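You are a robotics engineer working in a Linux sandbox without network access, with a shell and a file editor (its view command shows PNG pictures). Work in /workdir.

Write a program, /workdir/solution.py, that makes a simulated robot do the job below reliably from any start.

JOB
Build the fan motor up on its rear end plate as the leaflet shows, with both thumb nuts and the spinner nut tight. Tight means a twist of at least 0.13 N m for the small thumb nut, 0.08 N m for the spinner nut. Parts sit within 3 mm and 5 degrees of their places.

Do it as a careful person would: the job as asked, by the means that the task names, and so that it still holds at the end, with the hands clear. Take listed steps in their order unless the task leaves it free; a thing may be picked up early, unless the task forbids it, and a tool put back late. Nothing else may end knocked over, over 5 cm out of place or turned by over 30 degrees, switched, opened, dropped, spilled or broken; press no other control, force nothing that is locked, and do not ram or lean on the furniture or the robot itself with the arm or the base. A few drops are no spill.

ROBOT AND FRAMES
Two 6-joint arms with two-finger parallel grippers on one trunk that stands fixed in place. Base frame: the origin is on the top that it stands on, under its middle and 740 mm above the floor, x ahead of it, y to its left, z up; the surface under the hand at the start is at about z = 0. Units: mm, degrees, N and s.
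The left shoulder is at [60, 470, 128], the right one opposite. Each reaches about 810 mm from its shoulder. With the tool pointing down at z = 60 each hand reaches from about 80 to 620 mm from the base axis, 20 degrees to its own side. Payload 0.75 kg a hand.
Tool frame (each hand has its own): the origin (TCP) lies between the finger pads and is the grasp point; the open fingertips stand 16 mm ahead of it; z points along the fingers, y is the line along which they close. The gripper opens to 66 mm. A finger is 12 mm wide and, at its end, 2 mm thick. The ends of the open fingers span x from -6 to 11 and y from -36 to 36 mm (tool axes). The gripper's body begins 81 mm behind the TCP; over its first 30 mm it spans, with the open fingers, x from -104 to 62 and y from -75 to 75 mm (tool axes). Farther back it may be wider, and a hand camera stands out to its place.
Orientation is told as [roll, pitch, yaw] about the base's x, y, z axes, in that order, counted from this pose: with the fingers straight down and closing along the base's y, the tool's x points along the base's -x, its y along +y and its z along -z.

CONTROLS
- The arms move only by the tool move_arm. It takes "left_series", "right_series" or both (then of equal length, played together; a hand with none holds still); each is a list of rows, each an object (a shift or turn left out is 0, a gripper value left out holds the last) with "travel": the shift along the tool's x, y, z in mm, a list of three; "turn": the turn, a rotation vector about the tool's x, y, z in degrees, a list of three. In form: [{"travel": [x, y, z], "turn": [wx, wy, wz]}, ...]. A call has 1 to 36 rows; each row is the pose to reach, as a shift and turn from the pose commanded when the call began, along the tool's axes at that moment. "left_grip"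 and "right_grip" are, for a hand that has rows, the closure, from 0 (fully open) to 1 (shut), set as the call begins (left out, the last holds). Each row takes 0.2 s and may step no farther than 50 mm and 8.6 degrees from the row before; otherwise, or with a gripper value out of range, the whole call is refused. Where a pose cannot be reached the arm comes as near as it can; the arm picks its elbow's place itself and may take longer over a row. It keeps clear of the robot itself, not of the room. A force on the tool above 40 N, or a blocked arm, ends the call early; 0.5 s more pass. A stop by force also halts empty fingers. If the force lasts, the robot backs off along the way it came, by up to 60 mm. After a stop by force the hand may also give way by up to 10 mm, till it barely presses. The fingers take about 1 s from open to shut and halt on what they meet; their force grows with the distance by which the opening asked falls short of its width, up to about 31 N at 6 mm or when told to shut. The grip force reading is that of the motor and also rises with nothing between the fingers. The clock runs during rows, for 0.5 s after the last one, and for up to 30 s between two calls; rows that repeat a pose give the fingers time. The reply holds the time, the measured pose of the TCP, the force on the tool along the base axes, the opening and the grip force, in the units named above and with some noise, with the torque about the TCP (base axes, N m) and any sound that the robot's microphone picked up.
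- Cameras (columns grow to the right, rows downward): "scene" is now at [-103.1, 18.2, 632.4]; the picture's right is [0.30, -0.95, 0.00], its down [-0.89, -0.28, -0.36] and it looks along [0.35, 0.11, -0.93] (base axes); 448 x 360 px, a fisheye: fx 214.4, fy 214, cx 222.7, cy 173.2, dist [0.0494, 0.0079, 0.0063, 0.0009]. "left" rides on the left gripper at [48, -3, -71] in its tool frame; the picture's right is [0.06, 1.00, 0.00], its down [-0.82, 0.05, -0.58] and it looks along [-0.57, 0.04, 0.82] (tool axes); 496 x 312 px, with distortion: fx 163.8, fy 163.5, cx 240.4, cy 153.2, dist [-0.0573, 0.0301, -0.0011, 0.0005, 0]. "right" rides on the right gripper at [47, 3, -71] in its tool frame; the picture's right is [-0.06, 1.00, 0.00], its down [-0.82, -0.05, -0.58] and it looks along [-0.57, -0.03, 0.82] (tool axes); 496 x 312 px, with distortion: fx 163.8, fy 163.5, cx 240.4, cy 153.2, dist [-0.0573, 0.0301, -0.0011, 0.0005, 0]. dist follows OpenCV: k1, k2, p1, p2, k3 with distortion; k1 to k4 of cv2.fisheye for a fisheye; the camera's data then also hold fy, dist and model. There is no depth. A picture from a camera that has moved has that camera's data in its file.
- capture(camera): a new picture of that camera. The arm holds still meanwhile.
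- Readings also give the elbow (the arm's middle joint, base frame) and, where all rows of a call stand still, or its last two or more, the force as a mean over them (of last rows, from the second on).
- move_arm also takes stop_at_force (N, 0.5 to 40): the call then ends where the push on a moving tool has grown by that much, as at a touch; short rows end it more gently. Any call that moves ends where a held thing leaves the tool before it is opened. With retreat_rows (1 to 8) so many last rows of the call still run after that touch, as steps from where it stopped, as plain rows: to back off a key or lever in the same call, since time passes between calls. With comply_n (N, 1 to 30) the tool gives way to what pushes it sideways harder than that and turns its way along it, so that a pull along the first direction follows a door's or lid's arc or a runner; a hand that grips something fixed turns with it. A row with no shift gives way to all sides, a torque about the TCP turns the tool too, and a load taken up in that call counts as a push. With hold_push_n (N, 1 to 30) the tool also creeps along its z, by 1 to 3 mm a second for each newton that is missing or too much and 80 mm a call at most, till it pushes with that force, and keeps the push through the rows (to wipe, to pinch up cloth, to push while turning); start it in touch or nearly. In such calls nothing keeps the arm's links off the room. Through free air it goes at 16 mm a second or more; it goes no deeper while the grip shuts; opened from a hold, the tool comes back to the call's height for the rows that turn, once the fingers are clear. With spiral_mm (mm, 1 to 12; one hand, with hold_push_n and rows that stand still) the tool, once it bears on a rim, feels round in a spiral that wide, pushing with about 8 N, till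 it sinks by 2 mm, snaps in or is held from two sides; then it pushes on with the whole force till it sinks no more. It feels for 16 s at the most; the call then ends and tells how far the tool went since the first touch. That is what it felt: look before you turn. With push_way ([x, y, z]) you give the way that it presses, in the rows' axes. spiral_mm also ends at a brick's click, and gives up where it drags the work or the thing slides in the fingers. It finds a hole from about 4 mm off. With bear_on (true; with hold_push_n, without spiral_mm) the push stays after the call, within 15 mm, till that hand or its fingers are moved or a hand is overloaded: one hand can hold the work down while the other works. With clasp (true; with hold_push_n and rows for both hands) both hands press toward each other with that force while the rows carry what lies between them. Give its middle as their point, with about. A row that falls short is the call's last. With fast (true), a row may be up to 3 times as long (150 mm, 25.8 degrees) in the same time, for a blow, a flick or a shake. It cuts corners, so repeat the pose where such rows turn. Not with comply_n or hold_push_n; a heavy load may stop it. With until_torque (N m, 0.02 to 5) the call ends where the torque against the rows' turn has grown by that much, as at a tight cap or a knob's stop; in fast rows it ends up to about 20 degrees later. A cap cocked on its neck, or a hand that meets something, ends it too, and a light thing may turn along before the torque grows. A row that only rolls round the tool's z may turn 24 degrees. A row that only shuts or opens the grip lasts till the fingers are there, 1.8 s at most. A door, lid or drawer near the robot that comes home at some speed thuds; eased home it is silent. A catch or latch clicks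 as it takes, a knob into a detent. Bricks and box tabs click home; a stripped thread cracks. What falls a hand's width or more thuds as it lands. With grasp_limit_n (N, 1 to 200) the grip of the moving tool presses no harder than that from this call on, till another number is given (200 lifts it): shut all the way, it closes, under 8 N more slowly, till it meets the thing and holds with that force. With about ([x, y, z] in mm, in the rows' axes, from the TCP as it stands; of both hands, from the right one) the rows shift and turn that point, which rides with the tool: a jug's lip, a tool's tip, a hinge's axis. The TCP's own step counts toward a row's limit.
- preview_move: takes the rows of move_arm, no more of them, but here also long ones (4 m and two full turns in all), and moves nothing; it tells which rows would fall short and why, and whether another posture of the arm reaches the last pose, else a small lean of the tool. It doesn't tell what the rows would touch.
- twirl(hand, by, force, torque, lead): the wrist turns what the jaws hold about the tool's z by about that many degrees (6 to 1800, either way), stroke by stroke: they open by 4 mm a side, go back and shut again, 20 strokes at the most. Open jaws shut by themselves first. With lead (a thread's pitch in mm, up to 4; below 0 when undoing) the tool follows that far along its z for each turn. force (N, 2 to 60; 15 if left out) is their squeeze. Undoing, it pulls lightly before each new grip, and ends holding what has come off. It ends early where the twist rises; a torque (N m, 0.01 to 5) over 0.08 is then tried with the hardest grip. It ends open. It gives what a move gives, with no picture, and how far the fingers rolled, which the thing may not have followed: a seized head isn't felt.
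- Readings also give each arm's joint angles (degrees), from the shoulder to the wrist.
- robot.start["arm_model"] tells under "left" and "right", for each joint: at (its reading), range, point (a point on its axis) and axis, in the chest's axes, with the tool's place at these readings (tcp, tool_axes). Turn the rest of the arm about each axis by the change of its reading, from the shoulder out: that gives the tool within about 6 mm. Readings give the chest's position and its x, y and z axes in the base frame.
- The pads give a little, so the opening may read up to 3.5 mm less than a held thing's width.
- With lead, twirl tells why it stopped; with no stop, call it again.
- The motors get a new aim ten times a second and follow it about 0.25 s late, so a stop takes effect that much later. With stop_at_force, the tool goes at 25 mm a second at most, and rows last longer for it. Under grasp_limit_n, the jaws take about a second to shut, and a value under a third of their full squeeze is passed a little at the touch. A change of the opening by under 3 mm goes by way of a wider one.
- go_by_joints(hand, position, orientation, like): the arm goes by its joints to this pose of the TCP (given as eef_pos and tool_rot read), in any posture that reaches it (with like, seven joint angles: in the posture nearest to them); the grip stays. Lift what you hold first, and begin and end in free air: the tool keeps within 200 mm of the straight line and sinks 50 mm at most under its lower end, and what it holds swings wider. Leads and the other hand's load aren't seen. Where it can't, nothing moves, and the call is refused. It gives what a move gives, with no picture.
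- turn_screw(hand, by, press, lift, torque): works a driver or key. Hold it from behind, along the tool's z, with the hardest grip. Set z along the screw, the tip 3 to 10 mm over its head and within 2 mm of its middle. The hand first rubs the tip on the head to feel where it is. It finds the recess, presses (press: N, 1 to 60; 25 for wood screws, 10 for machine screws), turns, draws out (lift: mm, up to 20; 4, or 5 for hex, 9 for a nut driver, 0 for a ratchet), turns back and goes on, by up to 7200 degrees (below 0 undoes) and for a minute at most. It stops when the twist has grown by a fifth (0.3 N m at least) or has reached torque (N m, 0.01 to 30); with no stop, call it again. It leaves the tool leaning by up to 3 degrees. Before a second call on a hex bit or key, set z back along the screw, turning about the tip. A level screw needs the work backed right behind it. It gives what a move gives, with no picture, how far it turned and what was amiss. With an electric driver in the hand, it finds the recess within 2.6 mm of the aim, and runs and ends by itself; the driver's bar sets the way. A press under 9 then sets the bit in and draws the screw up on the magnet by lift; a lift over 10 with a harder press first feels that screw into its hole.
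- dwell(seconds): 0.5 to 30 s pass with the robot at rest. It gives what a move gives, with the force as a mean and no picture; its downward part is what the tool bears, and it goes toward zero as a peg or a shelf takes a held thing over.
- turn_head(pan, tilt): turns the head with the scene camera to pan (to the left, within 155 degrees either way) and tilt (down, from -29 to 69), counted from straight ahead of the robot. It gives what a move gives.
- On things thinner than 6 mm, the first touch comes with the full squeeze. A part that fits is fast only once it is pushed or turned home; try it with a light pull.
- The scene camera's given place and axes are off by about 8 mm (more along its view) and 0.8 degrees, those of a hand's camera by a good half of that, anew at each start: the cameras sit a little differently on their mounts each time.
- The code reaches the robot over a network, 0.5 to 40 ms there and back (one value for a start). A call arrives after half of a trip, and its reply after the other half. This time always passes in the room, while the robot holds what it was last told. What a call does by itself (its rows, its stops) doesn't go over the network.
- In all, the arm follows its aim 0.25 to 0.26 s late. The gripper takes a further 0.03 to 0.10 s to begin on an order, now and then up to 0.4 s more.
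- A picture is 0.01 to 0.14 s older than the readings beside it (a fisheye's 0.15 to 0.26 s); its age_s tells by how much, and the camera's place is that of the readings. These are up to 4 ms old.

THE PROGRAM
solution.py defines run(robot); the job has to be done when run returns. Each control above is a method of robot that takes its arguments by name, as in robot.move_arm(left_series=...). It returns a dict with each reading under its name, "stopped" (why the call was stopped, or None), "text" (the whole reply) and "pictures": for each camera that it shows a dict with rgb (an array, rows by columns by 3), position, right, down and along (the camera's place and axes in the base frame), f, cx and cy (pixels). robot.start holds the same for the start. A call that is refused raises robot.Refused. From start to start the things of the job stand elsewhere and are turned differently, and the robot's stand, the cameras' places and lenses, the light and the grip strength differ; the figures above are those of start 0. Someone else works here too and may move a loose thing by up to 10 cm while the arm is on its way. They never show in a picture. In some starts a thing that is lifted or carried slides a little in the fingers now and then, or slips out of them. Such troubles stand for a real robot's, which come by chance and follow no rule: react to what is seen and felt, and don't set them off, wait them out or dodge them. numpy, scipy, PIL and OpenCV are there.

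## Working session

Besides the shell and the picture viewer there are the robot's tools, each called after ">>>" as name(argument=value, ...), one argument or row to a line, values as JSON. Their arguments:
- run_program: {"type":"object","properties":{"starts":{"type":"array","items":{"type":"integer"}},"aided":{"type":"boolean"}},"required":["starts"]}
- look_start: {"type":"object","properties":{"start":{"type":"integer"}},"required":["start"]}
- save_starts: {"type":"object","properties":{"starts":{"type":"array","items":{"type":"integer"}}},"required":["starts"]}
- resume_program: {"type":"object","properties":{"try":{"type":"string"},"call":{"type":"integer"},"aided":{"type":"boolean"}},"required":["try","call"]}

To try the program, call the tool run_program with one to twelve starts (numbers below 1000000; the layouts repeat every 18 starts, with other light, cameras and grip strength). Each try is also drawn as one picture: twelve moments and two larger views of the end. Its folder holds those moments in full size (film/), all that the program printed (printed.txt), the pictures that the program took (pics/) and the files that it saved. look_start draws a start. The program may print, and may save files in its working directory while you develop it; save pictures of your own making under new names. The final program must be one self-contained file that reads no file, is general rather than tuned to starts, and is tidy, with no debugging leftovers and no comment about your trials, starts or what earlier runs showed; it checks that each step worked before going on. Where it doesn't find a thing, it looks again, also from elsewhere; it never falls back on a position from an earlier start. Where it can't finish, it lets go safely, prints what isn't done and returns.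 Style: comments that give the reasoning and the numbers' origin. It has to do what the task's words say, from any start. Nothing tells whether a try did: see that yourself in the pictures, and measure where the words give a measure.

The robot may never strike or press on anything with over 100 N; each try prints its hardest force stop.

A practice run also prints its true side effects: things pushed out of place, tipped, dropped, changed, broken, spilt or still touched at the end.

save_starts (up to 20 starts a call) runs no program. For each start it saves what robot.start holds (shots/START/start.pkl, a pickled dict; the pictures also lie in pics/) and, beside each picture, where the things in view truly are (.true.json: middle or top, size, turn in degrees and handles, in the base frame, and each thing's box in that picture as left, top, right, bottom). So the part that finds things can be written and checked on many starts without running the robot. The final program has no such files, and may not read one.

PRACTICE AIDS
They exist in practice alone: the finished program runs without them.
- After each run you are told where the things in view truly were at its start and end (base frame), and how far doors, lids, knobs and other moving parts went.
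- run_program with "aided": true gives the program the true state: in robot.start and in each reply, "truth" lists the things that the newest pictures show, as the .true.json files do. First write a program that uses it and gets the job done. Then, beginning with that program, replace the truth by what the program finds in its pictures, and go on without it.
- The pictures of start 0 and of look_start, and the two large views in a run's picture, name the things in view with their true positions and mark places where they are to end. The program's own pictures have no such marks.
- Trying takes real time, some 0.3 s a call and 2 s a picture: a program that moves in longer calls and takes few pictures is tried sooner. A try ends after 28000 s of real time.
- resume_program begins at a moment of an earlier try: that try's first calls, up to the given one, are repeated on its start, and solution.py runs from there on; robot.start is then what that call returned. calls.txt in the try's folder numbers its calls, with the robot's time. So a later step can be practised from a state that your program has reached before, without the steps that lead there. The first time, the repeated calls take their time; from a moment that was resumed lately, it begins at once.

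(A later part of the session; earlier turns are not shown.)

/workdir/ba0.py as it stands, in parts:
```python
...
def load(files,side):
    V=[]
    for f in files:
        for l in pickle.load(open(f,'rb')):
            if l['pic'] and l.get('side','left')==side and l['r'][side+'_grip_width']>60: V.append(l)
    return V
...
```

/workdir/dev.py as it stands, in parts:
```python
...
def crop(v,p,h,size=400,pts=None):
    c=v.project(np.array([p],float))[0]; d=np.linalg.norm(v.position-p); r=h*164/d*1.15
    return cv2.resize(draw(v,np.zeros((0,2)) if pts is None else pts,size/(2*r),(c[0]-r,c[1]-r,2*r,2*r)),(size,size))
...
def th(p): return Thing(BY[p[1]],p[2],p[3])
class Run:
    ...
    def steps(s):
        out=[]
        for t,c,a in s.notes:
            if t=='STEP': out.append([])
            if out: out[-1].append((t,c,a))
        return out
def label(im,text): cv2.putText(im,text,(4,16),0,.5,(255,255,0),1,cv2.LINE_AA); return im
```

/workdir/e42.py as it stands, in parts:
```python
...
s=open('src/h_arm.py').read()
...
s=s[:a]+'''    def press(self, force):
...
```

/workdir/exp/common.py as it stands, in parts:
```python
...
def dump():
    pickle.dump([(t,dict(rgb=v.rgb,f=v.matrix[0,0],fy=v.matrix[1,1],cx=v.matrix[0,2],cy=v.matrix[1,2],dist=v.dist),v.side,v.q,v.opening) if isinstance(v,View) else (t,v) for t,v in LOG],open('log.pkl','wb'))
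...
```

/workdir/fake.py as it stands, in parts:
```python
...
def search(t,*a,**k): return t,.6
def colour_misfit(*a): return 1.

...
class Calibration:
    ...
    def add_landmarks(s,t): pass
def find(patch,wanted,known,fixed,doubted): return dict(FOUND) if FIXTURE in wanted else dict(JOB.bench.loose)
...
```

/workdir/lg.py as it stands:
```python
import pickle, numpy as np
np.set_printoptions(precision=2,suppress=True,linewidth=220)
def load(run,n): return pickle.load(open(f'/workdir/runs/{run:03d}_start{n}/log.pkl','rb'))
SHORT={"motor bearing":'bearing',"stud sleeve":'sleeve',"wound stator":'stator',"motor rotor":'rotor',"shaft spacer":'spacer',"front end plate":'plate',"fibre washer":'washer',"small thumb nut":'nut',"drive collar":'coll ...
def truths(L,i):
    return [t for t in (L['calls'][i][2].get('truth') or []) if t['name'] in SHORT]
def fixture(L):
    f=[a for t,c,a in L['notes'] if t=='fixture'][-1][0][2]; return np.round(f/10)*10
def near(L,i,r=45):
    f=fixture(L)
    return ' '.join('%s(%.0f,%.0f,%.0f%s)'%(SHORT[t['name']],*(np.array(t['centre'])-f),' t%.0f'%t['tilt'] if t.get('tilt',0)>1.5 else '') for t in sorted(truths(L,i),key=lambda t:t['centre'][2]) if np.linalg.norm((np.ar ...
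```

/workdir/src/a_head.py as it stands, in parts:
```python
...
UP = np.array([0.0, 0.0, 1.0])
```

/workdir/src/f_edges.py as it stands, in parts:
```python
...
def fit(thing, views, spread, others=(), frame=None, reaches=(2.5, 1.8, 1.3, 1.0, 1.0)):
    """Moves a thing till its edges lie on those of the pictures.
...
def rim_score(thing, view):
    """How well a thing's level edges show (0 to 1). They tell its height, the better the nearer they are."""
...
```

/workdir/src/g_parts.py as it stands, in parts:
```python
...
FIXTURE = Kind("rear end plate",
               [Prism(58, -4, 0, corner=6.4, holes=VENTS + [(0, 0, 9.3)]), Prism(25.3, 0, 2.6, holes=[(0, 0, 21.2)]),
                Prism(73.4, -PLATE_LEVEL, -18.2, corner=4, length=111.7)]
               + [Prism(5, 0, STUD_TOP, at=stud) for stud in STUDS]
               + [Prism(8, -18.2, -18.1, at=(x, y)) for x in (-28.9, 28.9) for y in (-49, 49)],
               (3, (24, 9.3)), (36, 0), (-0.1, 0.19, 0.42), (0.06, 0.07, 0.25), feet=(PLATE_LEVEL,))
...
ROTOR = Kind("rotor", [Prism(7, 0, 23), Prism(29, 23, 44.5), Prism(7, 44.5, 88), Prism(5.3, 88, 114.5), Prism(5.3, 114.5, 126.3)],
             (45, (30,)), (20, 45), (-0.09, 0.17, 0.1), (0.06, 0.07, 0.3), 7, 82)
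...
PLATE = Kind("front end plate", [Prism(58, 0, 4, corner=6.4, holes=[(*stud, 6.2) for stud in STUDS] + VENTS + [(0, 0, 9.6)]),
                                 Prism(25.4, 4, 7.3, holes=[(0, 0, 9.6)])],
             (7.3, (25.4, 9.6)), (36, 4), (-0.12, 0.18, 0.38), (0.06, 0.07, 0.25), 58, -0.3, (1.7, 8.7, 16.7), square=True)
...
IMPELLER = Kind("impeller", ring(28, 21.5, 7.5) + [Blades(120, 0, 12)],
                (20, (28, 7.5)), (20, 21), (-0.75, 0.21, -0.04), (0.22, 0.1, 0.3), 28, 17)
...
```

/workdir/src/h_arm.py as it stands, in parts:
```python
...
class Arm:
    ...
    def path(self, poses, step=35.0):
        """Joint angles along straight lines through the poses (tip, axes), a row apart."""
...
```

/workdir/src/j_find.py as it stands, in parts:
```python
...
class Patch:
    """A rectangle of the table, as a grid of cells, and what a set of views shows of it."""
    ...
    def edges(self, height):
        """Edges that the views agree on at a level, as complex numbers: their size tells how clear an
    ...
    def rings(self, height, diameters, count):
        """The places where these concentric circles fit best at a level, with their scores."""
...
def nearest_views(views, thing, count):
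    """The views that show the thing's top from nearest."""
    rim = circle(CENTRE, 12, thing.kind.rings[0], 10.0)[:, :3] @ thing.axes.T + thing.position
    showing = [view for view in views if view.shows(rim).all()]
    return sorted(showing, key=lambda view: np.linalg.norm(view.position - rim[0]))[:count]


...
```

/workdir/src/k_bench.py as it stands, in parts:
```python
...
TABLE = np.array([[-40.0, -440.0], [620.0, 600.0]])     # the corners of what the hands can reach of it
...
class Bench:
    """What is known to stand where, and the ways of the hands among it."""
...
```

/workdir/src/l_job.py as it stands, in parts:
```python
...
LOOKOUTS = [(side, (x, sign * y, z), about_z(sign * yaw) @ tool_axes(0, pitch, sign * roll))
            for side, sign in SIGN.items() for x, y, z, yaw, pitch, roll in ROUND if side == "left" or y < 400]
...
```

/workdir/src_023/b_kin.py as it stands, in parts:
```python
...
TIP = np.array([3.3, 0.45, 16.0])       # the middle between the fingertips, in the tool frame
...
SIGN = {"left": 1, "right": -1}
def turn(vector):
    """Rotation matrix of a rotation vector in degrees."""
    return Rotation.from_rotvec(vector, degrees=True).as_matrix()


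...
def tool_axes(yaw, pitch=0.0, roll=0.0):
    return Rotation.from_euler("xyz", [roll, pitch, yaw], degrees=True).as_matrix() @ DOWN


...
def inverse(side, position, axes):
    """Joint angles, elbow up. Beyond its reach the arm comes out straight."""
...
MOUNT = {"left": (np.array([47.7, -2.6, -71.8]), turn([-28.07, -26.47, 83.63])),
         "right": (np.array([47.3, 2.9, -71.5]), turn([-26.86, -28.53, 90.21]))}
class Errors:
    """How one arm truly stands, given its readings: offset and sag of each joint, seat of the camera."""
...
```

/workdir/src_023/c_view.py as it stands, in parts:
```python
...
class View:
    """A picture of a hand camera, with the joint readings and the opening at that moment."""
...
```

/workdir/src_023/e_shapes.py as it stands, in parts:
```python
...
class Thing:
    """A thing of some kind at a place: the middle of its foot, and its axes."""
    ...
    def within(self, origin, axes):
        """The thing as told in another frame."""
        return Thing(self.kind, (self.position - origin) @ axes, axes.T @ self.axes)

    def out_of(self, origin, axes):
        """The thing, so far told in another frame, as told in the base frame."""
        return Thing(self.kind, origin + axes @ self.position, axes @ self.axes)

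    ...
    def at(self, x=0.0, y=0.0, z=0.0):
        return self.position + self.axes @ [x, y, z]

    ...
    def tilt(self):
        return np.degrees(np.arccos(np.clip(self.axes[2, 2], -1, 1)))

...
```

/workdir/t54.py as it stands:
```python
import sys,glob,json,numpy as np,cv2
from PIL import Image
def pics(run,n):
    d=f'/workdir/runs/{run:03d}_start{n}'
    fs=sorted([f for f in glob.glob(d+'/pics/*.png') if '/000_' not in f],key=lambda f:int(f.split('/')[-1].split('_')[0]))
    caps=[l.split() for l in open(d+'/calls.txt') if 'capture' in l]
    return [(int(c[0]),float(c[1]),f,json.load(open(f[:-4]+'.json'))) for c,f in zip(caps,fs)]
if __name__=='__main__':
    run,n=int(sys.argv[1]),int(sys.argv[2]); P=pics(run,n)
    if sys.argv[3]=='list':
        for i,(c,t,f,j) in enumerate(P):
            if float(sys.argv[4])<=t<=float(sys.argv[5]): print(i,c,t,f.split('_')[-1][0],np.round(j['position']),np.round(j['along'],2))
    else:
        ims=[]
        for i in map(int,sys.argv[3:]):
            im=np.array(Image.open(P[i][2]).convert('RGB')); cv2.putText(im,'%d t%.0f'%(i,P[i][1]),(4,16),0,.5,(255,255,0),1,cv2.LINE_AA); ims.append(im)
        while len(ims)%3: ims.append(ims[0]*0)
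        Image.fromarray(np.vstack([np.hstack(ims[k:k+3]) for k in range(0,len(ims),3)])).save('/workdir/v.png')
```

```bash
cd /workdir && cat > t55.py <<'E'
from dev import *
import re
for d in sorted(glob.glob('runs/0[23]*_start*')):
    run,n=map(int,re.findall(r'\d+',d))
    if run<28 or run>31: continue
    try: R=Run(run,n)
    except Exception as e: continue
    side='left'
    for k,(t,c,a) in enumerate(R.notes):
        if t=='pick': side=a[1]
        if t=='set down' and a[0][1]=='rotor':
            dn=[(c2,a2) for t2,c2,a2 in R.notes[k:] if t2=='down']
            if not dn: continue
            c2=dn[0][0]; out=[]; first=None
            for i in range(c+2,c2+4):
                tr=[x for x in truths(R.L,i) if x['name']=='motor rotor']
                tip,ax=R.tip(i,side); r=R.calls[i][2]
                if first is None: first=tip
                out.append('%.0f,%.0f,%.0f'%(*(tip-first)[:2],tip[2])+('|t%.1f z%.0f'%(tr[0].get('tilt',0),tr[0]['centre'][2]) if tr else '')+(' F%.0f'%r[side+'_force'][2] if side+'_force' in r else ''))
            print(run,n,side,a[0][2][:2],'reck %.1f'%th(dn[0][1][0]).tilt(),'lean %.0f'%np.degrees(np.arccos(-ax[2,2]))); print('    ','  '.join(out))
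E
python t55.py
```

```text
28 13 right [140. -30.] reck 0.6 lean 1
     0,0,104|t0.0 z85  4,0,92|t1.0 z74 F0  3,1,94|t2.0 z75 F0  3,0,90|t2.0 z71 F0  3,1,85|t2.0 z67 F0  3,1,83|t2.0 z64 F5  3,3,82|t1.0 z64 F8  3,3,82|t1.0 z64 F-2  3,3,82|t0.0 z64 F-0  4,3,142|t0.0 z64 F-3  112,-390,230|t0.0 z64 F2
29 11 right [150.  10.] reck 0.2 lean 0
     0,0,100|t0.0 z82  -0,-0,86|t0.0 z68 F1  -0,-0,82|t0.0 z65 F1  -1,0,81|t1.0 z64 F8  -0,-1,81|t1.0 z64 F-2  1,-0,82|t0.0 z64 F-1  -1,-1,140|t0.0 z64 F-3  96,-436,231|t0.0 z64 F2
29 12 right [110. -70.] reck 0.6 lean 1
     0,0,101|t1.0 z83  2,1,87|t0.0 z69 F2  2,1,83|t0.0 z65 F0  2,3,81|t0.0 z64 F8  2,3,82|t1.0 z64 F10  3,3,82|t1.0 z64 F-3  3,3,82|t0.0 z64 F-1  2,3,140|t0.0 z64 F-2  143,-350,231|t0.0 z64 F2
29 5 left [260. 220.] reck 0.5 lean 2
     0,0,103|t2.0 z84  -2,1,87|t3.0 z68 F0  -2,1,83|t3.0 z64 F3  -1,-1,83|t1.0 z64 F8  -0,-0,83|t1.0 z64 F-0  1,-1,83|t0.0 z64 F-1  -0,-3,143|t0.0 z64 F-3  131,-185,170|t0.0 z64 F-3
29 6 left [110. -60.] reck 0.1 lean 0
     0,0,100|t1.0 z80  6,-1,89|t1.0 z69 F2  3,-1,88|t1.0 z68 F0  2,-1,84|t1.0 z64 F2  2,-3,83|t3.0 z64 F9  2,-2,83|t3.0 z64 F-4  3,-2,84|t1.0 z64 F-1  3,-1,143|t0.0 z64 F-4  101,97,168|t0.0 z64 F2
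29 8 left [160. -10.] reck 0.2 lean 0
     0,0,107|t4.0 z88  4,-2,102|t6.0 z82 F1  3,-2,97|t6.0 z78 F2  4,-2,93|t6.0 z74 F1  3,-3,88|t6.0 z69 F1  3,-2,83|t6.0 z64 F1  3,-2,83|t6.0 z64 F-1  3,-1,83|t98.0 z12 F-1  6,0,140|t98.0 z12 F-3  3,-1,170|t98.0 z12 F0
30 0 right [110. -30.] reck 0.6 lean 1
     0,0,99|t0.0 z83  3,-1,86|t0.0 z70 F1  2,1,87|t1.0 z70 F-1  2,1,82|t1.0 z66 F0  2,2,80|t0.0 z64 F6  2,3,80|t1.0 z64 F10  2,3,80|t0.0 z64 F0  3,3,80|t0.0 z64 F-0  2,3,140|t0.0 z64 F-3  141,-389,231|t0.0 z64 F2
30 16 left [120. 190.] reck 0.4 lean 2
     0,0,99|t1.0 z82  -2,1,85|t1.0 z68 F1  -2,0,81|t1.0 z64 F4  -2,-1,80|t2.0 z64 F15  -3,-1,80|t2.0 z64 F-3  -3,-1,81|t0.0 z64 F-1  -4,-0,141|t0.0 z64 F-4  -2,-2,173|t0.0 z64 F0
30 7 right [180. -60.] reck 0.9 lean 1
     0,0,101|t1.0 z83  5,-1,86|t0.0 z67 F1  5,-1,82|t0.0 z64 F6  6,0,82|t1.0 z64 F10  6,1,82|t2.0 z64 F0  7,1,82|t0.0 z64 F0  7,-0,140|t0.0 z64 F-3  74,-363,229|t0.0 z64 F2
31 45 left [180. -10.] reck 0.8 lean 1
     0,0,102|t0.0 z85  4,-1,87|t0.0 z70 F1  4,-2,83|t0.0 z66 F1  4,-3,81|t0.0 z64 F9  4,-4,81|t1.0 z64 F9  4,-4,81|t1.0 z64 F-2  4,-4,81|t0.0 z64 F-0  3,-5,140|t0.0 z64 F-2  66,256,172|t0.0 z64 F0
31 49 right [130. -50.] reck 0.4 lean 0
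     0,0,96|t1.0 z79  4,1,84|t0.0 z67 F1  3,-0,80|t0.0 z64 F4  4,2,80|t2.0 z64 F10  4,0,80|t2.0 z64 F-2  5,-0,80|t0.0 z64 F-1  6,1,140|t0.0 z64 F-2  121,-371,230|t0.0 z64 F2
31 50 left [110.  70.] reck 0.5 lean 0
     0,0,100|t0.0 z81  2,4,87|t1.0 z67 F0  2,4,83|t1.0 z64 F0  3,3,83|t0.0 z64 F9  2,3,83|t0.0 z64 F-2  2,3,83|t0.0 z64 F-1  1,5,144|t0.0 z64 F-3  78,66,171|t0.0 z64 F1
31 6 left [140. -10.] reck 0.7 lean 0
     0,0,102|t1.0 z81  1,-0,90|t1.0 z67 F1  1,-1,86|t1.0 z64 F6  1,-3,86|t2.0 z64 F9  1,-3,86|t2.0 z64 F-2  1,-4,86|t0.0 z64 F0  2,-2,138|t0.0 z64 F-2  73,47,172|t0.0 z64 F2
```

```bash
cd /workdir && python t54.py 32 117 65 66 69 70 72 73; sed -n 218,243p runs/032_start117/calls.txt | tr '\n' ';'
```

```text
218 321.9 s capture;219 323.6 s move_arm;220 323.6 s capture;221 324.5 s move_arm;222 326.5 s move_arm;223 328.4 s move_arm;224 330.3 s move_arm;225 331.6 s move_arm;226 333.5 s move_arm;227 335.4 s move_arm;228 337.3 s move_arm;229 338.4 s move_arm;230 340.2 s move_arm;231 340.2 s capture;232 344.4 s move_arm;233 344.5 s capture;234 347.2 s move_arm;235 347.9 s move_arm;236 348.6 s move_arm;237 349.4 s move_arm;238 350.1 s move_arm;239 351.4 s move_arm;240 353.3 s move_arm;241 356.9 s move_arm;242 356.9 s capture;243 358.7 s move_arm;
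```

View /workdir/v.png

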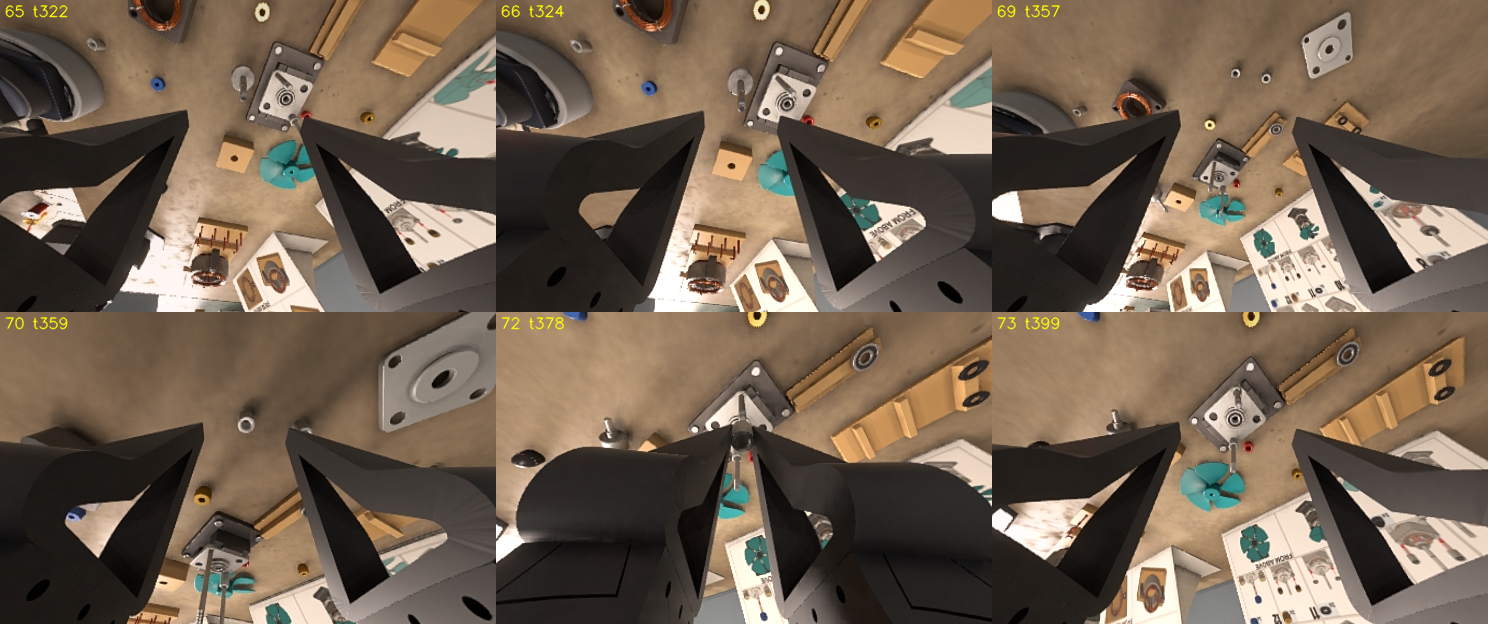

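```bash
cd /workdir && cat > fin.py <<'E'
from dev import *
from t54 import pics
import os
class Fin:
    """A run of the final build, from its pictures alone."""
    def __init__(s,run,n):
        s.P=pics(run,n); s.err={k:Errors(k) for k in SIGN}; f=f'/workdir/exp/fin{run}_{n}.pkl'
        if os.path.exists(f):
            for k,v in pickle.load(open(f,'rb')).items(): s.err[k].values=v
        else:
            V=[s.view(i) for i in range(len(LOOKOUTS))]
            c=Calibration(V,s.err); found=find(Patch(V,*TABLE),[FIXTURE]+Bench().wanted,{},[],[])
            c.add_landmarks([t for t,m in found.items() if m>.45 and t.kind is not PLATE])
            pickle.dump({k:e.values for k,e in s.err.items()},open(f,'wb'))
    def view(s,i,opening=66):
        c,t,f,j=s.P[i]; side='left' if 'left' in f.split('/')[-1] else 'right'
        A=np.array([j['right'],j['down'],j['along']]).T; A=Rotation.from_matrix(A).as_matrix(); p,M=MOUNT[side]
        ax=A@M.T; pos=np.array(j['position'])-ax@p
        return View({**j,'rgb':np.array(Image.open(f).convert('RGB'))},s.err[side],inverse(side,pos,ax),opening)
def tipof(v): return v.tool_position+v.tool_axes@TIP,v.tool_axes
E
cat > t56.py <<'E'
from fin import *
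F=Fin(32,117); print({k:e.values for k,e in F.err.items()})
ims=[]
v=F.view(66,43); r=Thing(ROTOR,(246,88,0)); r,sc=search(r,[v],8); r,sh=fit(r,[v],[2,2,.3,0,0,0]); print(r.position,sc,sh,tipof(v)[0])
ims.append(crop(v,r.at(z=70),50,450,r.edges(v)[0][::2]))
for i in (67,68):
    v=F.view(i,7); tip,ax=tipof(v); print(i,tip,ax[:,2])
    base=Thing(ROTOR,tip-82*UP,np.eye(3)).within(tip,ax); res=[]
    for x in np.arange(-4,4.1,1):
      for slide in np.arange(-2,7,1.):
        for swing in np.arange(-8,8.1,1):
            t=Thing(ROTOR,base.position+[x,0,slide],base.axes); t=Thing(ROTOR,np.r_[0,0,82+slide],np.diag([1.,-1,-1])).out_of(np.array([x,0,0.]),turn([0,swing,0])).out_of(tip,ax)
            res.append((rim_score(t,v),x,slide,swing,t))
    res.sort(key=lambda a:-a[0]); print([np.round(a[:4],2) for a in res[:8]])
    t=res[0][4]; ims.append(crop(v,t.at(z=80),40,450,t.edges(v)[0][::2]))
Image.fromarray(np.hstack(ims)).save('v.png')
E
time python t56.py
```

```text
{'left': array([-0.36,  0.05, -0.57, -0.12,  0.47, -4.76,  0.12,  0.08, -0.09, -0.07, -6.15, -1.53,  0.29,  0.27,  0.14,  0.08]), 'right': array([ 0.99,  0.09,  0.44, -1.98, -2.81, -0.78, -0.  , -0.2 , -0.03,  0.11,  2.14,  3.48,  0.07,  0.08, -0.41, -0.03])}
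[251.09  86.58  -0.03] 0.5990176122833922 0.5508474576271186 [249.54  88.46 149.65]
67 [251.05  87.18  99.6 ] [ 0.    0.02 -1.  ]
[array([0.53, 0.  , 1.  , 1.  ]), array([0.52, 1.  , 1.  , 0.  ]), array([0.52, 0.  , 2.  , 2.  ]), array([0.51, 1.  , 0.  , 1.  ]), array([ 0.51,  1.  , -1.  ,  0.  ]), array([ 0.51,  2.  , -1.  , -1.  ]), array([ 0.5,  1. ,  0. , -1. ]), array([ 0.5, -1. ,  3. ,  2. ])]
68 [191.92 -11.32  96.31] [-0.01  0.04 -1.  ]
[array([0.55, 1.  , 1.  , 1.  ]), array([0.55, 1.  , 0.  , 0.  ]), array([0.53, 1.  , 1.  , 0.  ]), array([0.53, 0.  , 2.  , 1.  ]), array([ 0.53,  2.  , -1.  ,  0.  ]), array([0.53, 0.  , 2.  , 2.  ]), array([ 0.52,  2.  , -2.  , -1.  ]), array([0.52, 1.  , 0.  , 1.  ])]
real	0m23.565s
user	0m25.013s
sys	0m1.108s
```

View /workdir/v.png

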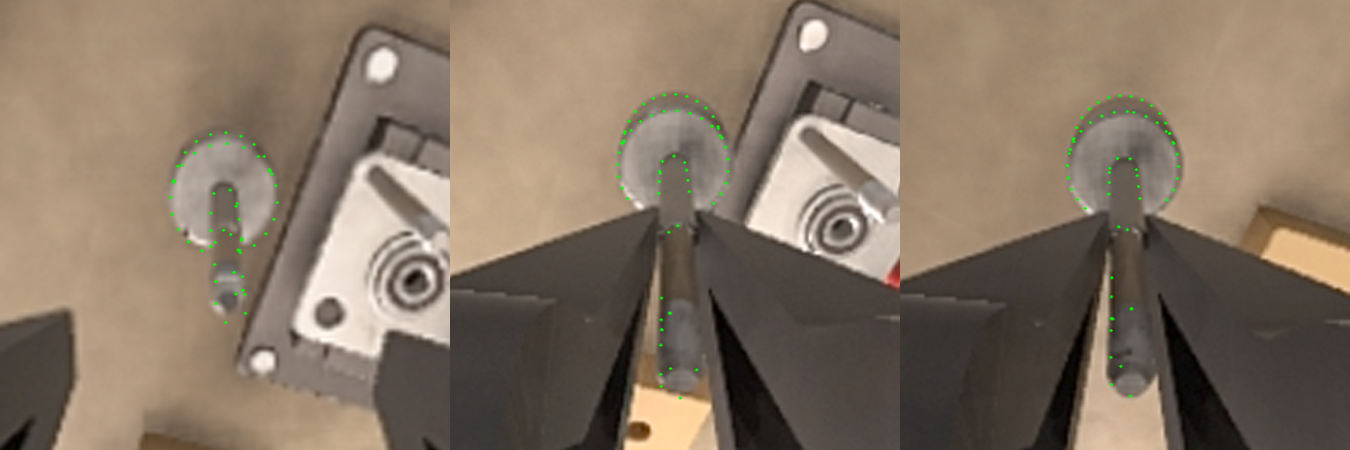

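```bash
cd /workdir && python t54.py 32 112 190 239 240 251 262 273 274 285 297
```

```text
(no output)
```

View /workdir/v.png

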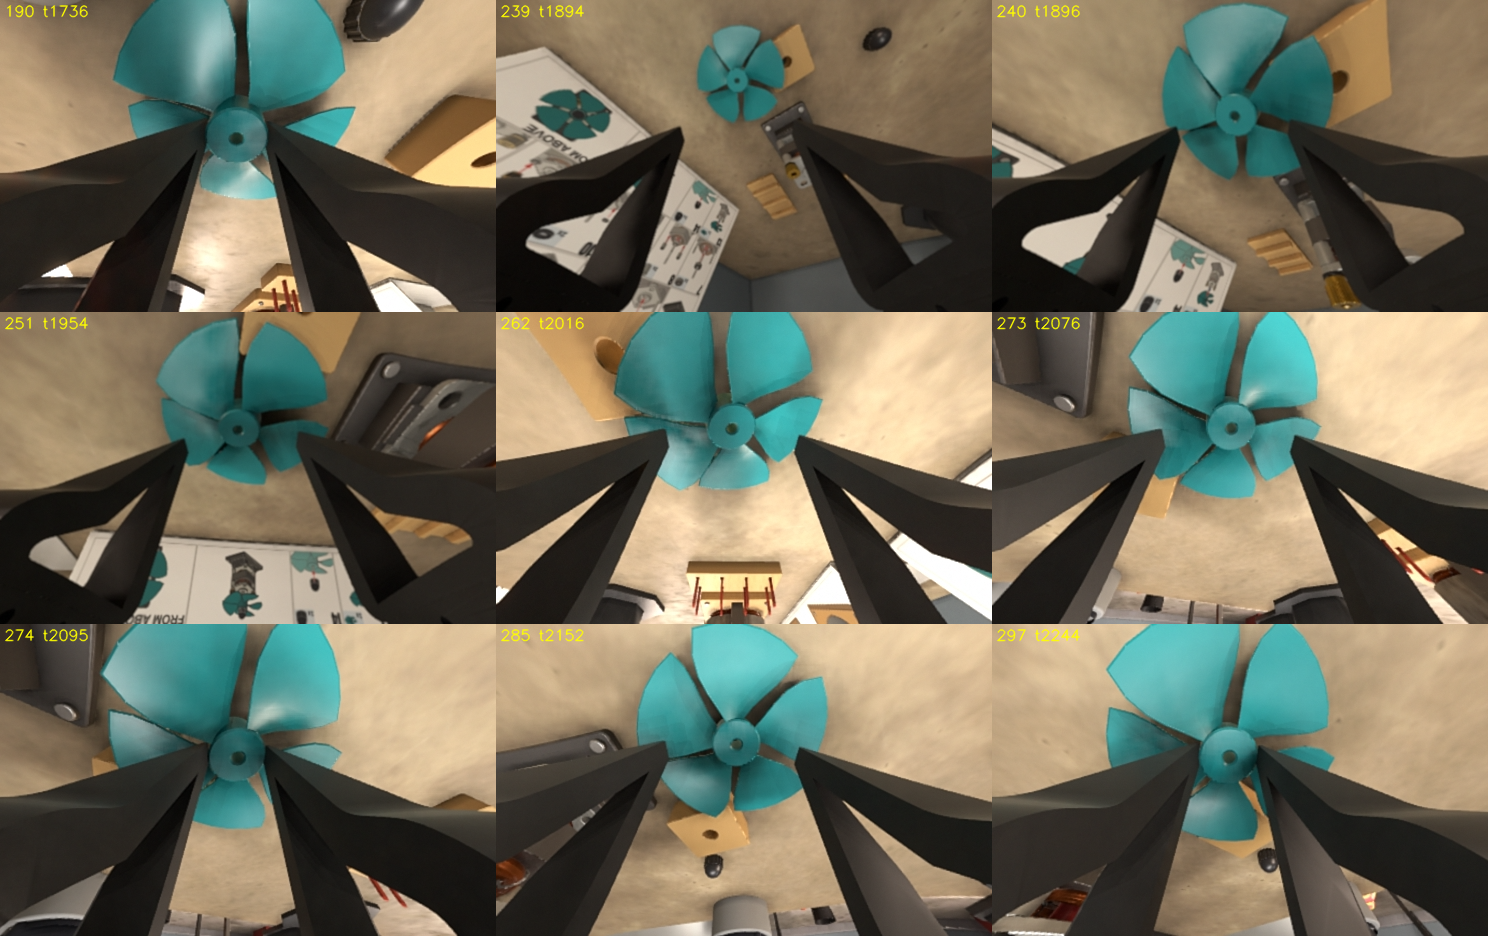

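```bash
cd /workdir && python t54.py 32 112 list 1736 2300 | awk '{printf "%s%s@%.0f ", $1,$4,$3}'; cat > t57.py <<'E'
from fin import *
F=Fin(32,112)
def settle(thing,views):
    leans=[(x,y,0) for x in range(-21,22,7) for y in range(-21,22,7) if np.hypot(x,y)<23]
    t,sc=search(thing,views[:4],3,leans,(),range(-6,7,2))
    return fit(t,views,[2,2,1.5,4,4,0],reaches=(1.5,1,1))
for a,b in [(0,41),(191,200),(200,239),(241,250),(252,261),(263,272),(275,284),(286,295)]:
    V=[F.view(i) for i in range(a,b)]; P=Patch(V,(200,-200),(480,100)); print('--',a,b)
    for foot in (0,8,16,24):
        for place,s in P.rings(foot+20,(28,7.5),2):
            t=Thing(IMPELLER,(*place,foot)); vs=nearest_views(V,t,6)
            if len(vs)<2 or colour_misfit(t,vs)>3.6: continue
            t0,s0=fit(t,vs,[2,2,1.5,0,0,0],reaches=(1.5,1,1)); t1,s1=settle(t,vs)
            print(foot,place,'%.2f'%s,'flat',t0.position,'%.2f'%s0,'lean top',t1.at(z=21.5),'tilt %.0f'%t1.tilt(),t1.axes[:2,2],'%.2f col %.1f'%(s1,colour_misfit(t1,vs)))
E
time python t57.py
```

```text
190l@1736 191l@1745 192l@1747 193l@1749 194l@1751 195l@1755 196l@1757 197l@1765 198l@1767 199r@1775 200l@1781 201l@1782 202l@1784 203l@1786 204l@1788 205l@1790 206l@1792 207l@1794 208l@1796 209l@1798 210l@1799 211l@1803 212l@1805 213l@1807 214l@1809 215l@1811 216l@1815 217l@1825 218l@1827 219l@1829 220l@1831 221r@1839 222r@1841 223r@1842 224r@1844 225r@1846 226r@1848 227r@1850 228r@1852 229r@1854 230r@1857 231r@1860 232r@1861 233r@1863 234r@1868 235r@1878 236r@1880 237r@1882 238r@1884 239r@1894 240r@1896 241l@1914 242l@1916 243l@1920 244r@1928 245r@1930 246r@1932 247r@1936 248r@1938 249r@1946 250r@1952 251r@1954 252l@1973 253l@1974 254l@1979 255r@1987 256r@1989 257r@1991 258r@1995 259r@1997 260r@2004 261l@2014 262l@2016 263l@2031 264l@2033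 265l@2037 266r@2045 267r@2047 268r@2049 269r@2053 270r@2061 271r@2063 272l@2075 273l@2076 274l@2095 275l@2105 276l@2107 277l@2111 278r@2119 279r@2121 280r@2123 281r@2127 282r@2129 283r@2137 284l@2150 285l@2152 286l@2180 287l@2182 288l@2186 289r@2194 290r@2196 291r@2198 292r@2202 293r@2204 294r@2212 295l@2226 296l@2228 297l@2244 298l@2253 -- 0 41
0 [408.75 -55.  ] 0.67 flat [407.19 -54.72   0.41] 0.76 lean top [407.35 -54.73  21.55] tilt 4 [-0.07  0.03] 0.81 col 0.6
0 [312.5   86.25] 0.31 flat [312.05  85.95  -0.91] 0.48 lean top [311.71  84.91  23.41] tilt 12 [ 0.  -0.2] 0.55 col 3.3
8 [311.25  85.  ] 0.50 flat [310.99  84.46   7.53] 0.45 lean top [311.68  84.43  25.17] tilt 10 [-0.17 -0.06] 0.55 col 3.3
8 [405.   -53.75] 0.39 flat [406.95 -54.52   1.25] 0.78 lean top [407.43 -54.61  21.48] tilt 4 [-0.07  0.04] 0.81 col 0.6
16 [311.25  82.5 ] 0.35 flat [311.87  82.61  12.27] 0.47 lean top [311.13  85.63  29.45] tilt 20 [-0.03  0.34] 0.50 col 3.5
16 [401.25 -52.5 ] 0.22 flat [401.68 -52.7   13.9 ] 0.35 lean top [406.11 -53.87  25.28] tilt 5 [0.01 0.08] 0.62 col 0.6
24 [311.25  81.25] 0.25 flat [311.64  81.24  21.16] 0.33 lean top [309.94  85.28  37.4 ] tilt 18 [-0.11  0.29] 0.39 col 3.4
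-- 191 200
0 [343.75 -57.5 ] 0.46 flat [343.39 -57.14   2.87] 0.54 lean top [343.21 -56.69  23.31] tilt 13 [ 0.15 -0.17] 0.72 col 1.4
0 [377.5 -27.5] 0.27 flat [376.96 -26.29   2.06] 0.28 lean top [375.81 -26.33  27.11] tilt 6 [-0.06  0.08] 0.30 col 1.4
8 [342.5 -55. ] 0.43 flat [343.21 -56.53   4.5 ] 0.52 lean top [343.   -56.19  24.43] tilt 14 [ 0.18 -0.17] 0.75 col 1.4
8 [376.25 -25.  ] 0.26 flat [375.47 -25.74   6.41] 0.29 lean top [374.15 -26.07  32.02] tilt 14 [-0.25  0.04] 0.22 col 1.3
16 [341.25 -53.75] 0.27 flat [341.64 -54.04  12.78] 0.33 lean top [342.64 -55.82  25.56] tilt 15 [ 0.21 -0.15] 0.71 col 1.4
16 [325.   -16.25] 0.23 flat [325.05 -15.28  16.68] 0.31 lean top [325.04 -14.79  41.28] tilt 8 [-0.04  0.14] 0.28 col 1.6
24 [325. -15.] 0.23 flat [325.03 -14.    21.91] 0.22 lean top [324.79 -14.86  41.99] tilt 12 [-0.21  0.02] 0.29 col 1.6
24 [368.75 -22.5 ] 0.19 flat [367.38 -22.82  24.71] 0.21 lean top [369.55 -24.15  40.58] tilt 8 [-0.13 -0.03] 0.18 col 1.2
-- 200 239
0 [343.75 -56.25] 0.40 flat [343.06 -56.42   2.17] 0.57 lean top [342.9  -56.15  23.78] tilt 12 [ 0.12 -0.16] 0.71 col 1.0
0 [377.5  -26.25] 0.24 flat [376.85 -26.4    0.17] 0.26 lean top [375.41 -26.56  26.93] tilt 5 [-0.08 -0.02] 0.25 col 1.4
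8 [342.5  -56.25] 0.45 flat [342.81 -56.15   6.3 ] 0.55 lean top [342.65 -55.87  24.94] tilt 14 [ 0.17 -0.17] 0.78 col 1.0
8 [375.   -26.25] 0.24 flat [375.32 -26.42   5.88] 0.26 lean top [375.56 -26.32  26.16] tilt 3 [ 0.04 -0.02] 0.27 col 1.4
16 [325. -15.] 0.23 flat [325.02 -15.02  16.28] 0.28 lean top [324.95 -14.95  40.35] tilt 8 [-0.07  0.12] 0.27 col 1.5
16 [371.25 -26.25] 0.19 flat [372.15 -26.68  14.08] 0.18 lean top [374.83 -26.35  28.97] tilt 1 [0.01 0.02] 0.25 col 1.4
24 [325. -15.] 0.20 flat [324.85 -15.02  18.78] 0.26 lean top [324.83 -15.11  40.55] tilt 11 [-0.18  0.01] 0.27 col 1.5
24 [367.5  -31.25] 0.15 flat [367.64 -31.51  23.1 ] 0.15 lean top [373.71 -25.7   35.5 ] tilt 19 [0.1  0.31] 0.19 col 1.2
-- 241 250
0 [340.   -56.25] 0.58 flat [339.7  -56.01   1.81] 0.76 lean top [339.66 -55.88  23.58] tilt 7 [ 0.09 -0.09] 0.85 col 0.6
0 [380.  -37.5] 0.24 flat [379.96 -37.49  -0.73] 0.28 lean top [377.94 -37.82  25.33] tilt 14 [-0.23  0.01] 0.22 col 1.4
8 [338.75 -56.25] 0.50 flat [339.61 -55.94   3.19] 0.71 lean top [339.63 -55.82  23.68] tilt 9 [ 0.12 -0.09] 0.85 col 0.6
8 [376.25 -37.5 ] 0.22 flat [377.36 -37.07   6.03] 0.21 lean top [377.77 -36.76  27.74] tilt 7 [0.01 0.12] 0.22 col 1.4
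16 [337.5  -53.75] 0.25 flat [338.23 -54.4   12.86] 0.30 lean top [339.54 -55.84  24.17] tilt 10 [ 0.13 -0.12] 0.85 col 0.6
16 [335. -10.] 0.20 flat [334.71  -9.77  11.97] 0.23 lean top [334.96 -10.21  29.4 ] tilt 7 [0.12 0.  ] 0.27 col 1.4
24 [333.75 -11.25] 0.18 flat [333.68 -11.43  23.91] 0.15 lean top [334.04  -8.93  45.39] tilt 14 [-0.04  0.24] 0.16 col 1.4
24 [295.   -43.75] 0.15 flat [295.82 -44.14  23.17] 0.16 lean top [294.79 -47.    35.61] tilt 18 [-0.08 -0.3 ] 0.24 col 1.0
-- 252 261
0 [308.75 -53.75] 0.55 flat [308.53 -53.6    3.19] 0.70 lean top [308.63 -53.52  24.77] tilt 9 [ 0.15 -0.04] 0.79 col 1.1
0 [318.75  -8.75] 0.22 flat [318.65  -8.67   1.95] 0.27 lean top [318.71  -8.37  26.53] tilt 8 [0.03 0.13] 0.28 col 1.6
8 [308.75 -53.75] 0.53 flat [308.49 -53.4    4.62] 0.66 lean top [308.63 -53.52  24.77] tilt 9 [ 0.15 -0.04] 0.79 col 1.1
8 [318.75  -8.75] 0.24 flat [318.7   -8.34   5.31] 0.27 lean top [318.71  -8.37  26.53] tilt 8 [0.03 0.13] 0.28 col 1.6
16 [307.5 -52.5] 0.27 flat [308.2  -53.19   7.47] 0.56 lean top [308.53 -53.34  25.47] tilt 11 [ 0.19 -0.06] 0.77 col 1.2
16 [317.5   -8.75] 0.21 flat [318.26  -9.41  13.78] 0.18 lean top [318.76  -8.14  28.16] tilt 11 [0.09 0.18] 0.27 col 1.6
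24 [271.25 -31.25] 0.18 flat [270.97 -31.32  22.1 ] 0.19 lean top [269.58 -30.63  38.25] tilt 14 [-0.24 -0.02] 0.28 col 1.5
24 [316.25 -11.25] 0.17 flat [317.74 -10.83  23.85] 0.16 lean top [319.14  -7.46  34.92] tilt 19 [0.1 0.3] 0.18 col 1.6
-- 263 272
0 [328.75 -56.25] 0.67 flat [328.28 -56.16   1.46] 0.87 lean top [328.31 -56.09  23.12] tilt 4 [ 0.06 -0.03] 0.89 col 0.4
0 [372.5  -53.75] 0.23 flat [372.78 -53.53  -2.52] 0.27 lean top [372.72 -53.59  19.14] tilt 5 [0.01 0.08] 0.28 col 0.7
8 [327.5 -55. ] 0.53 flat [328.27 -56.04   2.05] 0.86 lean top [328.34 -56.03  23.31] tilt 6 [ 0.1  -0.05] 0.87 col 0.4
8 [338.75 -12.5 ] 0.23 flat [340.1  -11.8    4.46] 0.26 lean top [340.21 -11.55  24.  ] tilt 7 [0.12 0.04] 0.31 col 1.3
16 [327.5  -53.75] 0.23 flat [327.27 -54.65  12.84] 0.33 lean top [328.31 -56.01  23.65] tilt 5 [ 0.06 -0.06] 0.88 col 0.4
16 [338.75 -12.5 ] 0.19 flat [339.42 -12.7   14.32] 0.15 lean top [340.2  -11.13  26.97] tilt 6 [0.1  0.05] 0.25 col 1.4
24 [336.25 -13.75] 0.17 flat [336.42 -13.13  24.98] 0.14 lean top [339.79 -11.89  36.88] tilt 16 [0.1  0.26] 0.16 col 1.4
24 [285.    38.75] 0.15 flat [284.48  38.41  24.13] 0.22 lean top [289.85  46.44  41.39] tilt 21 [0.1  0.34] 0.23 col 3.7
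-- 275 284
0 [326.25 -58.75] 0.66 flat [326.53 -58.83   1.56] 0.84 lean top [326.55 -58.79  23.18] tilt 4 [ 0.06 -0.04] 0.88 col 0.7
0 [370. -60.] 0.23 flat [370.94 -60.14  -2.58] 0.29 lean top [371.01 -60.14  19.  ] tilt 4 [0.01 0.06] 0.29 col 0.6
8 [326.25 -58.75] 0.55 flat [326.52 -58.75   2.09] 0.85 lean top [326.55 -58.78  23.3 ] tilt 4 [ 0.06 -0.04] 0.88 col 0.7
8 [341.25 -16.25] 0.23 flat [342.25 -15.43   3.86] 0.27 lean top [342.41 -15.3   25.27] tilt 9 [0.02 0.16] 0.30 col 1.3
16 [325.   -56.25] 0.25 flat [325.69 -56.95  12.08] 0.30 lean top [326.54 -58.71  23.64] tilt 7 [ 0.11 -0.07] 0.87 col 0.6
16 [340. -15.] 0.18 flat [340.3  -16.01  15.18] 0.14 lean top [342.04 -15.1   26.53] tilt 7 [0.1  0.07] 0.27 col 1.3
24 [338.75 -17.5 ] 0.16 flat [339.41 -17.23  22.72] 0.15 lean top [342.24 -14.06  36.79] tilt 18 [0.12 0.28] 0.17 col 1.4
24 [285.    38.75] 0.15 flat [284.86  38.19  23.87] 0.23 lean top [284.86  38.4   43.71] tilt 7 [-0.01 -0.12] 0.22 col 3.5
-- 286 295
0 [315.   -66.25] 0.62 flat [314.34 -66.18   2.25] 0.86 lean top [314.35 -66.16  23.88] tilt 3 [ 0.03 -0.04] 0.88 col 0.6
0 [335. -25.] 0.23 flat [334.81 -24.94   0.86] 0.29 lean top [334.67 -24.78  24.45] tilt 8 [-0.06  0.12] 0.29 col 1.4
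8 [313.75 -65.  ] 0.56 flat [314.31 -66.07   2.89] 0.84 lean top [314.38 -66.13  23.99] tilt 6 [ 0.09 -0.07] 0.90 col 0.6
8 [333.75 -25.  ] 0.23 flat [334.54 -24.64   3.83] 0.27 lean top [334.67 -24.8   23.91] tilt 3 [0.03 0.04] 0.31 col 1.4
16 [313.75 -63.75] 0.28 flat [313.91 -64.7   10.99] 0.34 lean top [314.4  -66.1   24.27] tilt 6 [ 0.09 -0.07] 0.89 col 0.6
16 [332.5 -25. ] 0.18 flat [333.47 -25.77  14.38] 0.15 lean top [334.63 -24.32  26.72] tilt 14 [0.11 0.21] 0.29 col 1.4
24 [332.5 -25. ] 0.16 flat [333.1  -25.34  22.34] 0.17 lean top [333.05 -26.37  38.91] tilt 7 [-0.01  0.12] 0.18 col 1.5
24 [285.    38.75] 0.14 flat [285.17  38.21  24.12] 0.20 lean top [285.22  38.29  43.58] tilt 9 [-0.01 -0.15] 0.19 col 3.6
real	0m30.582s
user	0m32.346s
sys	0m0.986s
```

```bash
cd /workdir && cat > t58.py <<'E'
from fin import *
F=Fin(32,112); ims=[]
def cut(v,txt): return label(cv2.resize(v.rgb[70:200,170:300],(390,390),interpolation=cv2.INTER_CUBIC),txt)
for i in (186,187,190,274,297):
    v=F.view(i,29); ims.append(cut(v,'%d %s'%(i,np.round(tipof(v)[0]))))
for run,n in [(31,39),(31,6),(31,45)]:
    R=Run(run,n); s=R.steps()[15]; c=[c for t,c,a in s if t=='held'][-2]; sh=[a for t,c,a in s if t=='shut']; print(run,n,sh,[ (a[1],a[3]) for t,c,a in s if t=='held'])
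    ims.append(cut(R.view(c),'%d/%d'%(run,n)))
Image.fromarray(np.vstack([np.hstack(ims[:4]),np.hstack(ims[4:])])).save('v.png')
E
python t58.py; sed -n 1176,1192p runs/032_start112/calls.txt | tr '\n' ';'; echo; sed -n 1295,1308p runs/032_start112/calls.txt | tr '\n' ';'; echo;  sed -n 1432,1452p runs/032_start112/calls.txt | tr '\n' ';'
```

```text
31 39 [[array([-0.61, -0.02, -1.97]), 28.7, 32.9]] [(array([-0.54,  0.44, -0.  ]), 28.7), (array([0.15, 0.02, 0.01]), 28.7)]
31 6 [[array([-1.24, -0.63, -1.63]), 29.0, 25.1], [array([-0.93,  0.32, -3.2 ]), 28.9, 25.1]] [(array([ 0.06, -0.46, -0.03]), 29.0), (array([-0.09, -0.03, -0.03]), 29.0), (array([-0.78,  0.13, -0.11]), 28.9), (array([-0.35, -0.01, -0.07]), 28.9)]
31 45 [[array([-2.3 ,  0.03, -2.39]), 28.7, 33.1], [array([-0.89, -0.11,  0.99]), 29.0, 32.9]] [(array([-1.13, -0.05, -0.14]), 28.7), (array([-0.19,  0.07, -0.05]), 28.7), (array([-0.59, -0.16, -0.04]), 29.0), (array([ 0.07,  0.52, -0.04]), 29.0), (array([ 0.04, -0.01,  0.05]), 29.0)]
1176 1721.4 s capture;1177 1722.4 s move_arm;1178 1724.4 s move_arm;1179 1726.3 s move_arm;1180 1727.4 s move_arm;1181 1729.4 s move_arm;1182 1731.3 s move_arm;1183 1733.3 s move_arm;1184 1734.2 s move_arm;1185 1735.9 s move_arm;1186 1736.0 s capture;1187 1740.1 s move_arm;1188 1741.2 s move_arm;1189 1745.2 s move_arm;1190 1745.2 s capture;1191 1747.0 s move_arm;1192 1747.0 s capture;
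1295 1896.3 s capture;1296 1897.4 s move_arm;1297 1899.3 s move_arm;1298 1900.5 s move_arm;1299 1902.4 s move_arm;1300 1903.8 s move_arm;1301 1905.5 s move_arm;1302 1910.4 s move_arm;1303 1914.0 s move_arm;1304 1914.0 s capture;1305 1915.8 s move_arm;1306 1915.8 s capture;1307 1920.2 s move_arm;1308 1920.2 s capture;
1432 2151.9 s capture;1433 2152.9 s move_arm;1434 2154.8 s move_arm;1435 2156.7 s move_arm;1436 2158.7 s move_arm;1437 2160.6 s move_arm;1438 2162.5 s move_arm;1439 2163.7 s move_arm;1440 2165.6 s move_arm;1441 2167.6 s move_arm;1442 2168.9 s move_arm;1443 2171.1 s move_arm;1444 2176.9 s move_arm;1445 2180.1 s move_arm;1446 2180.1 s capture;1447 2181.8 s move_arm;1448 2181.9 s capture;1449 2186.2 s move_arm;1450 2186.3 s capture;1451 2191.0 s move_arm;1452 2194.1 s move_arm;
```

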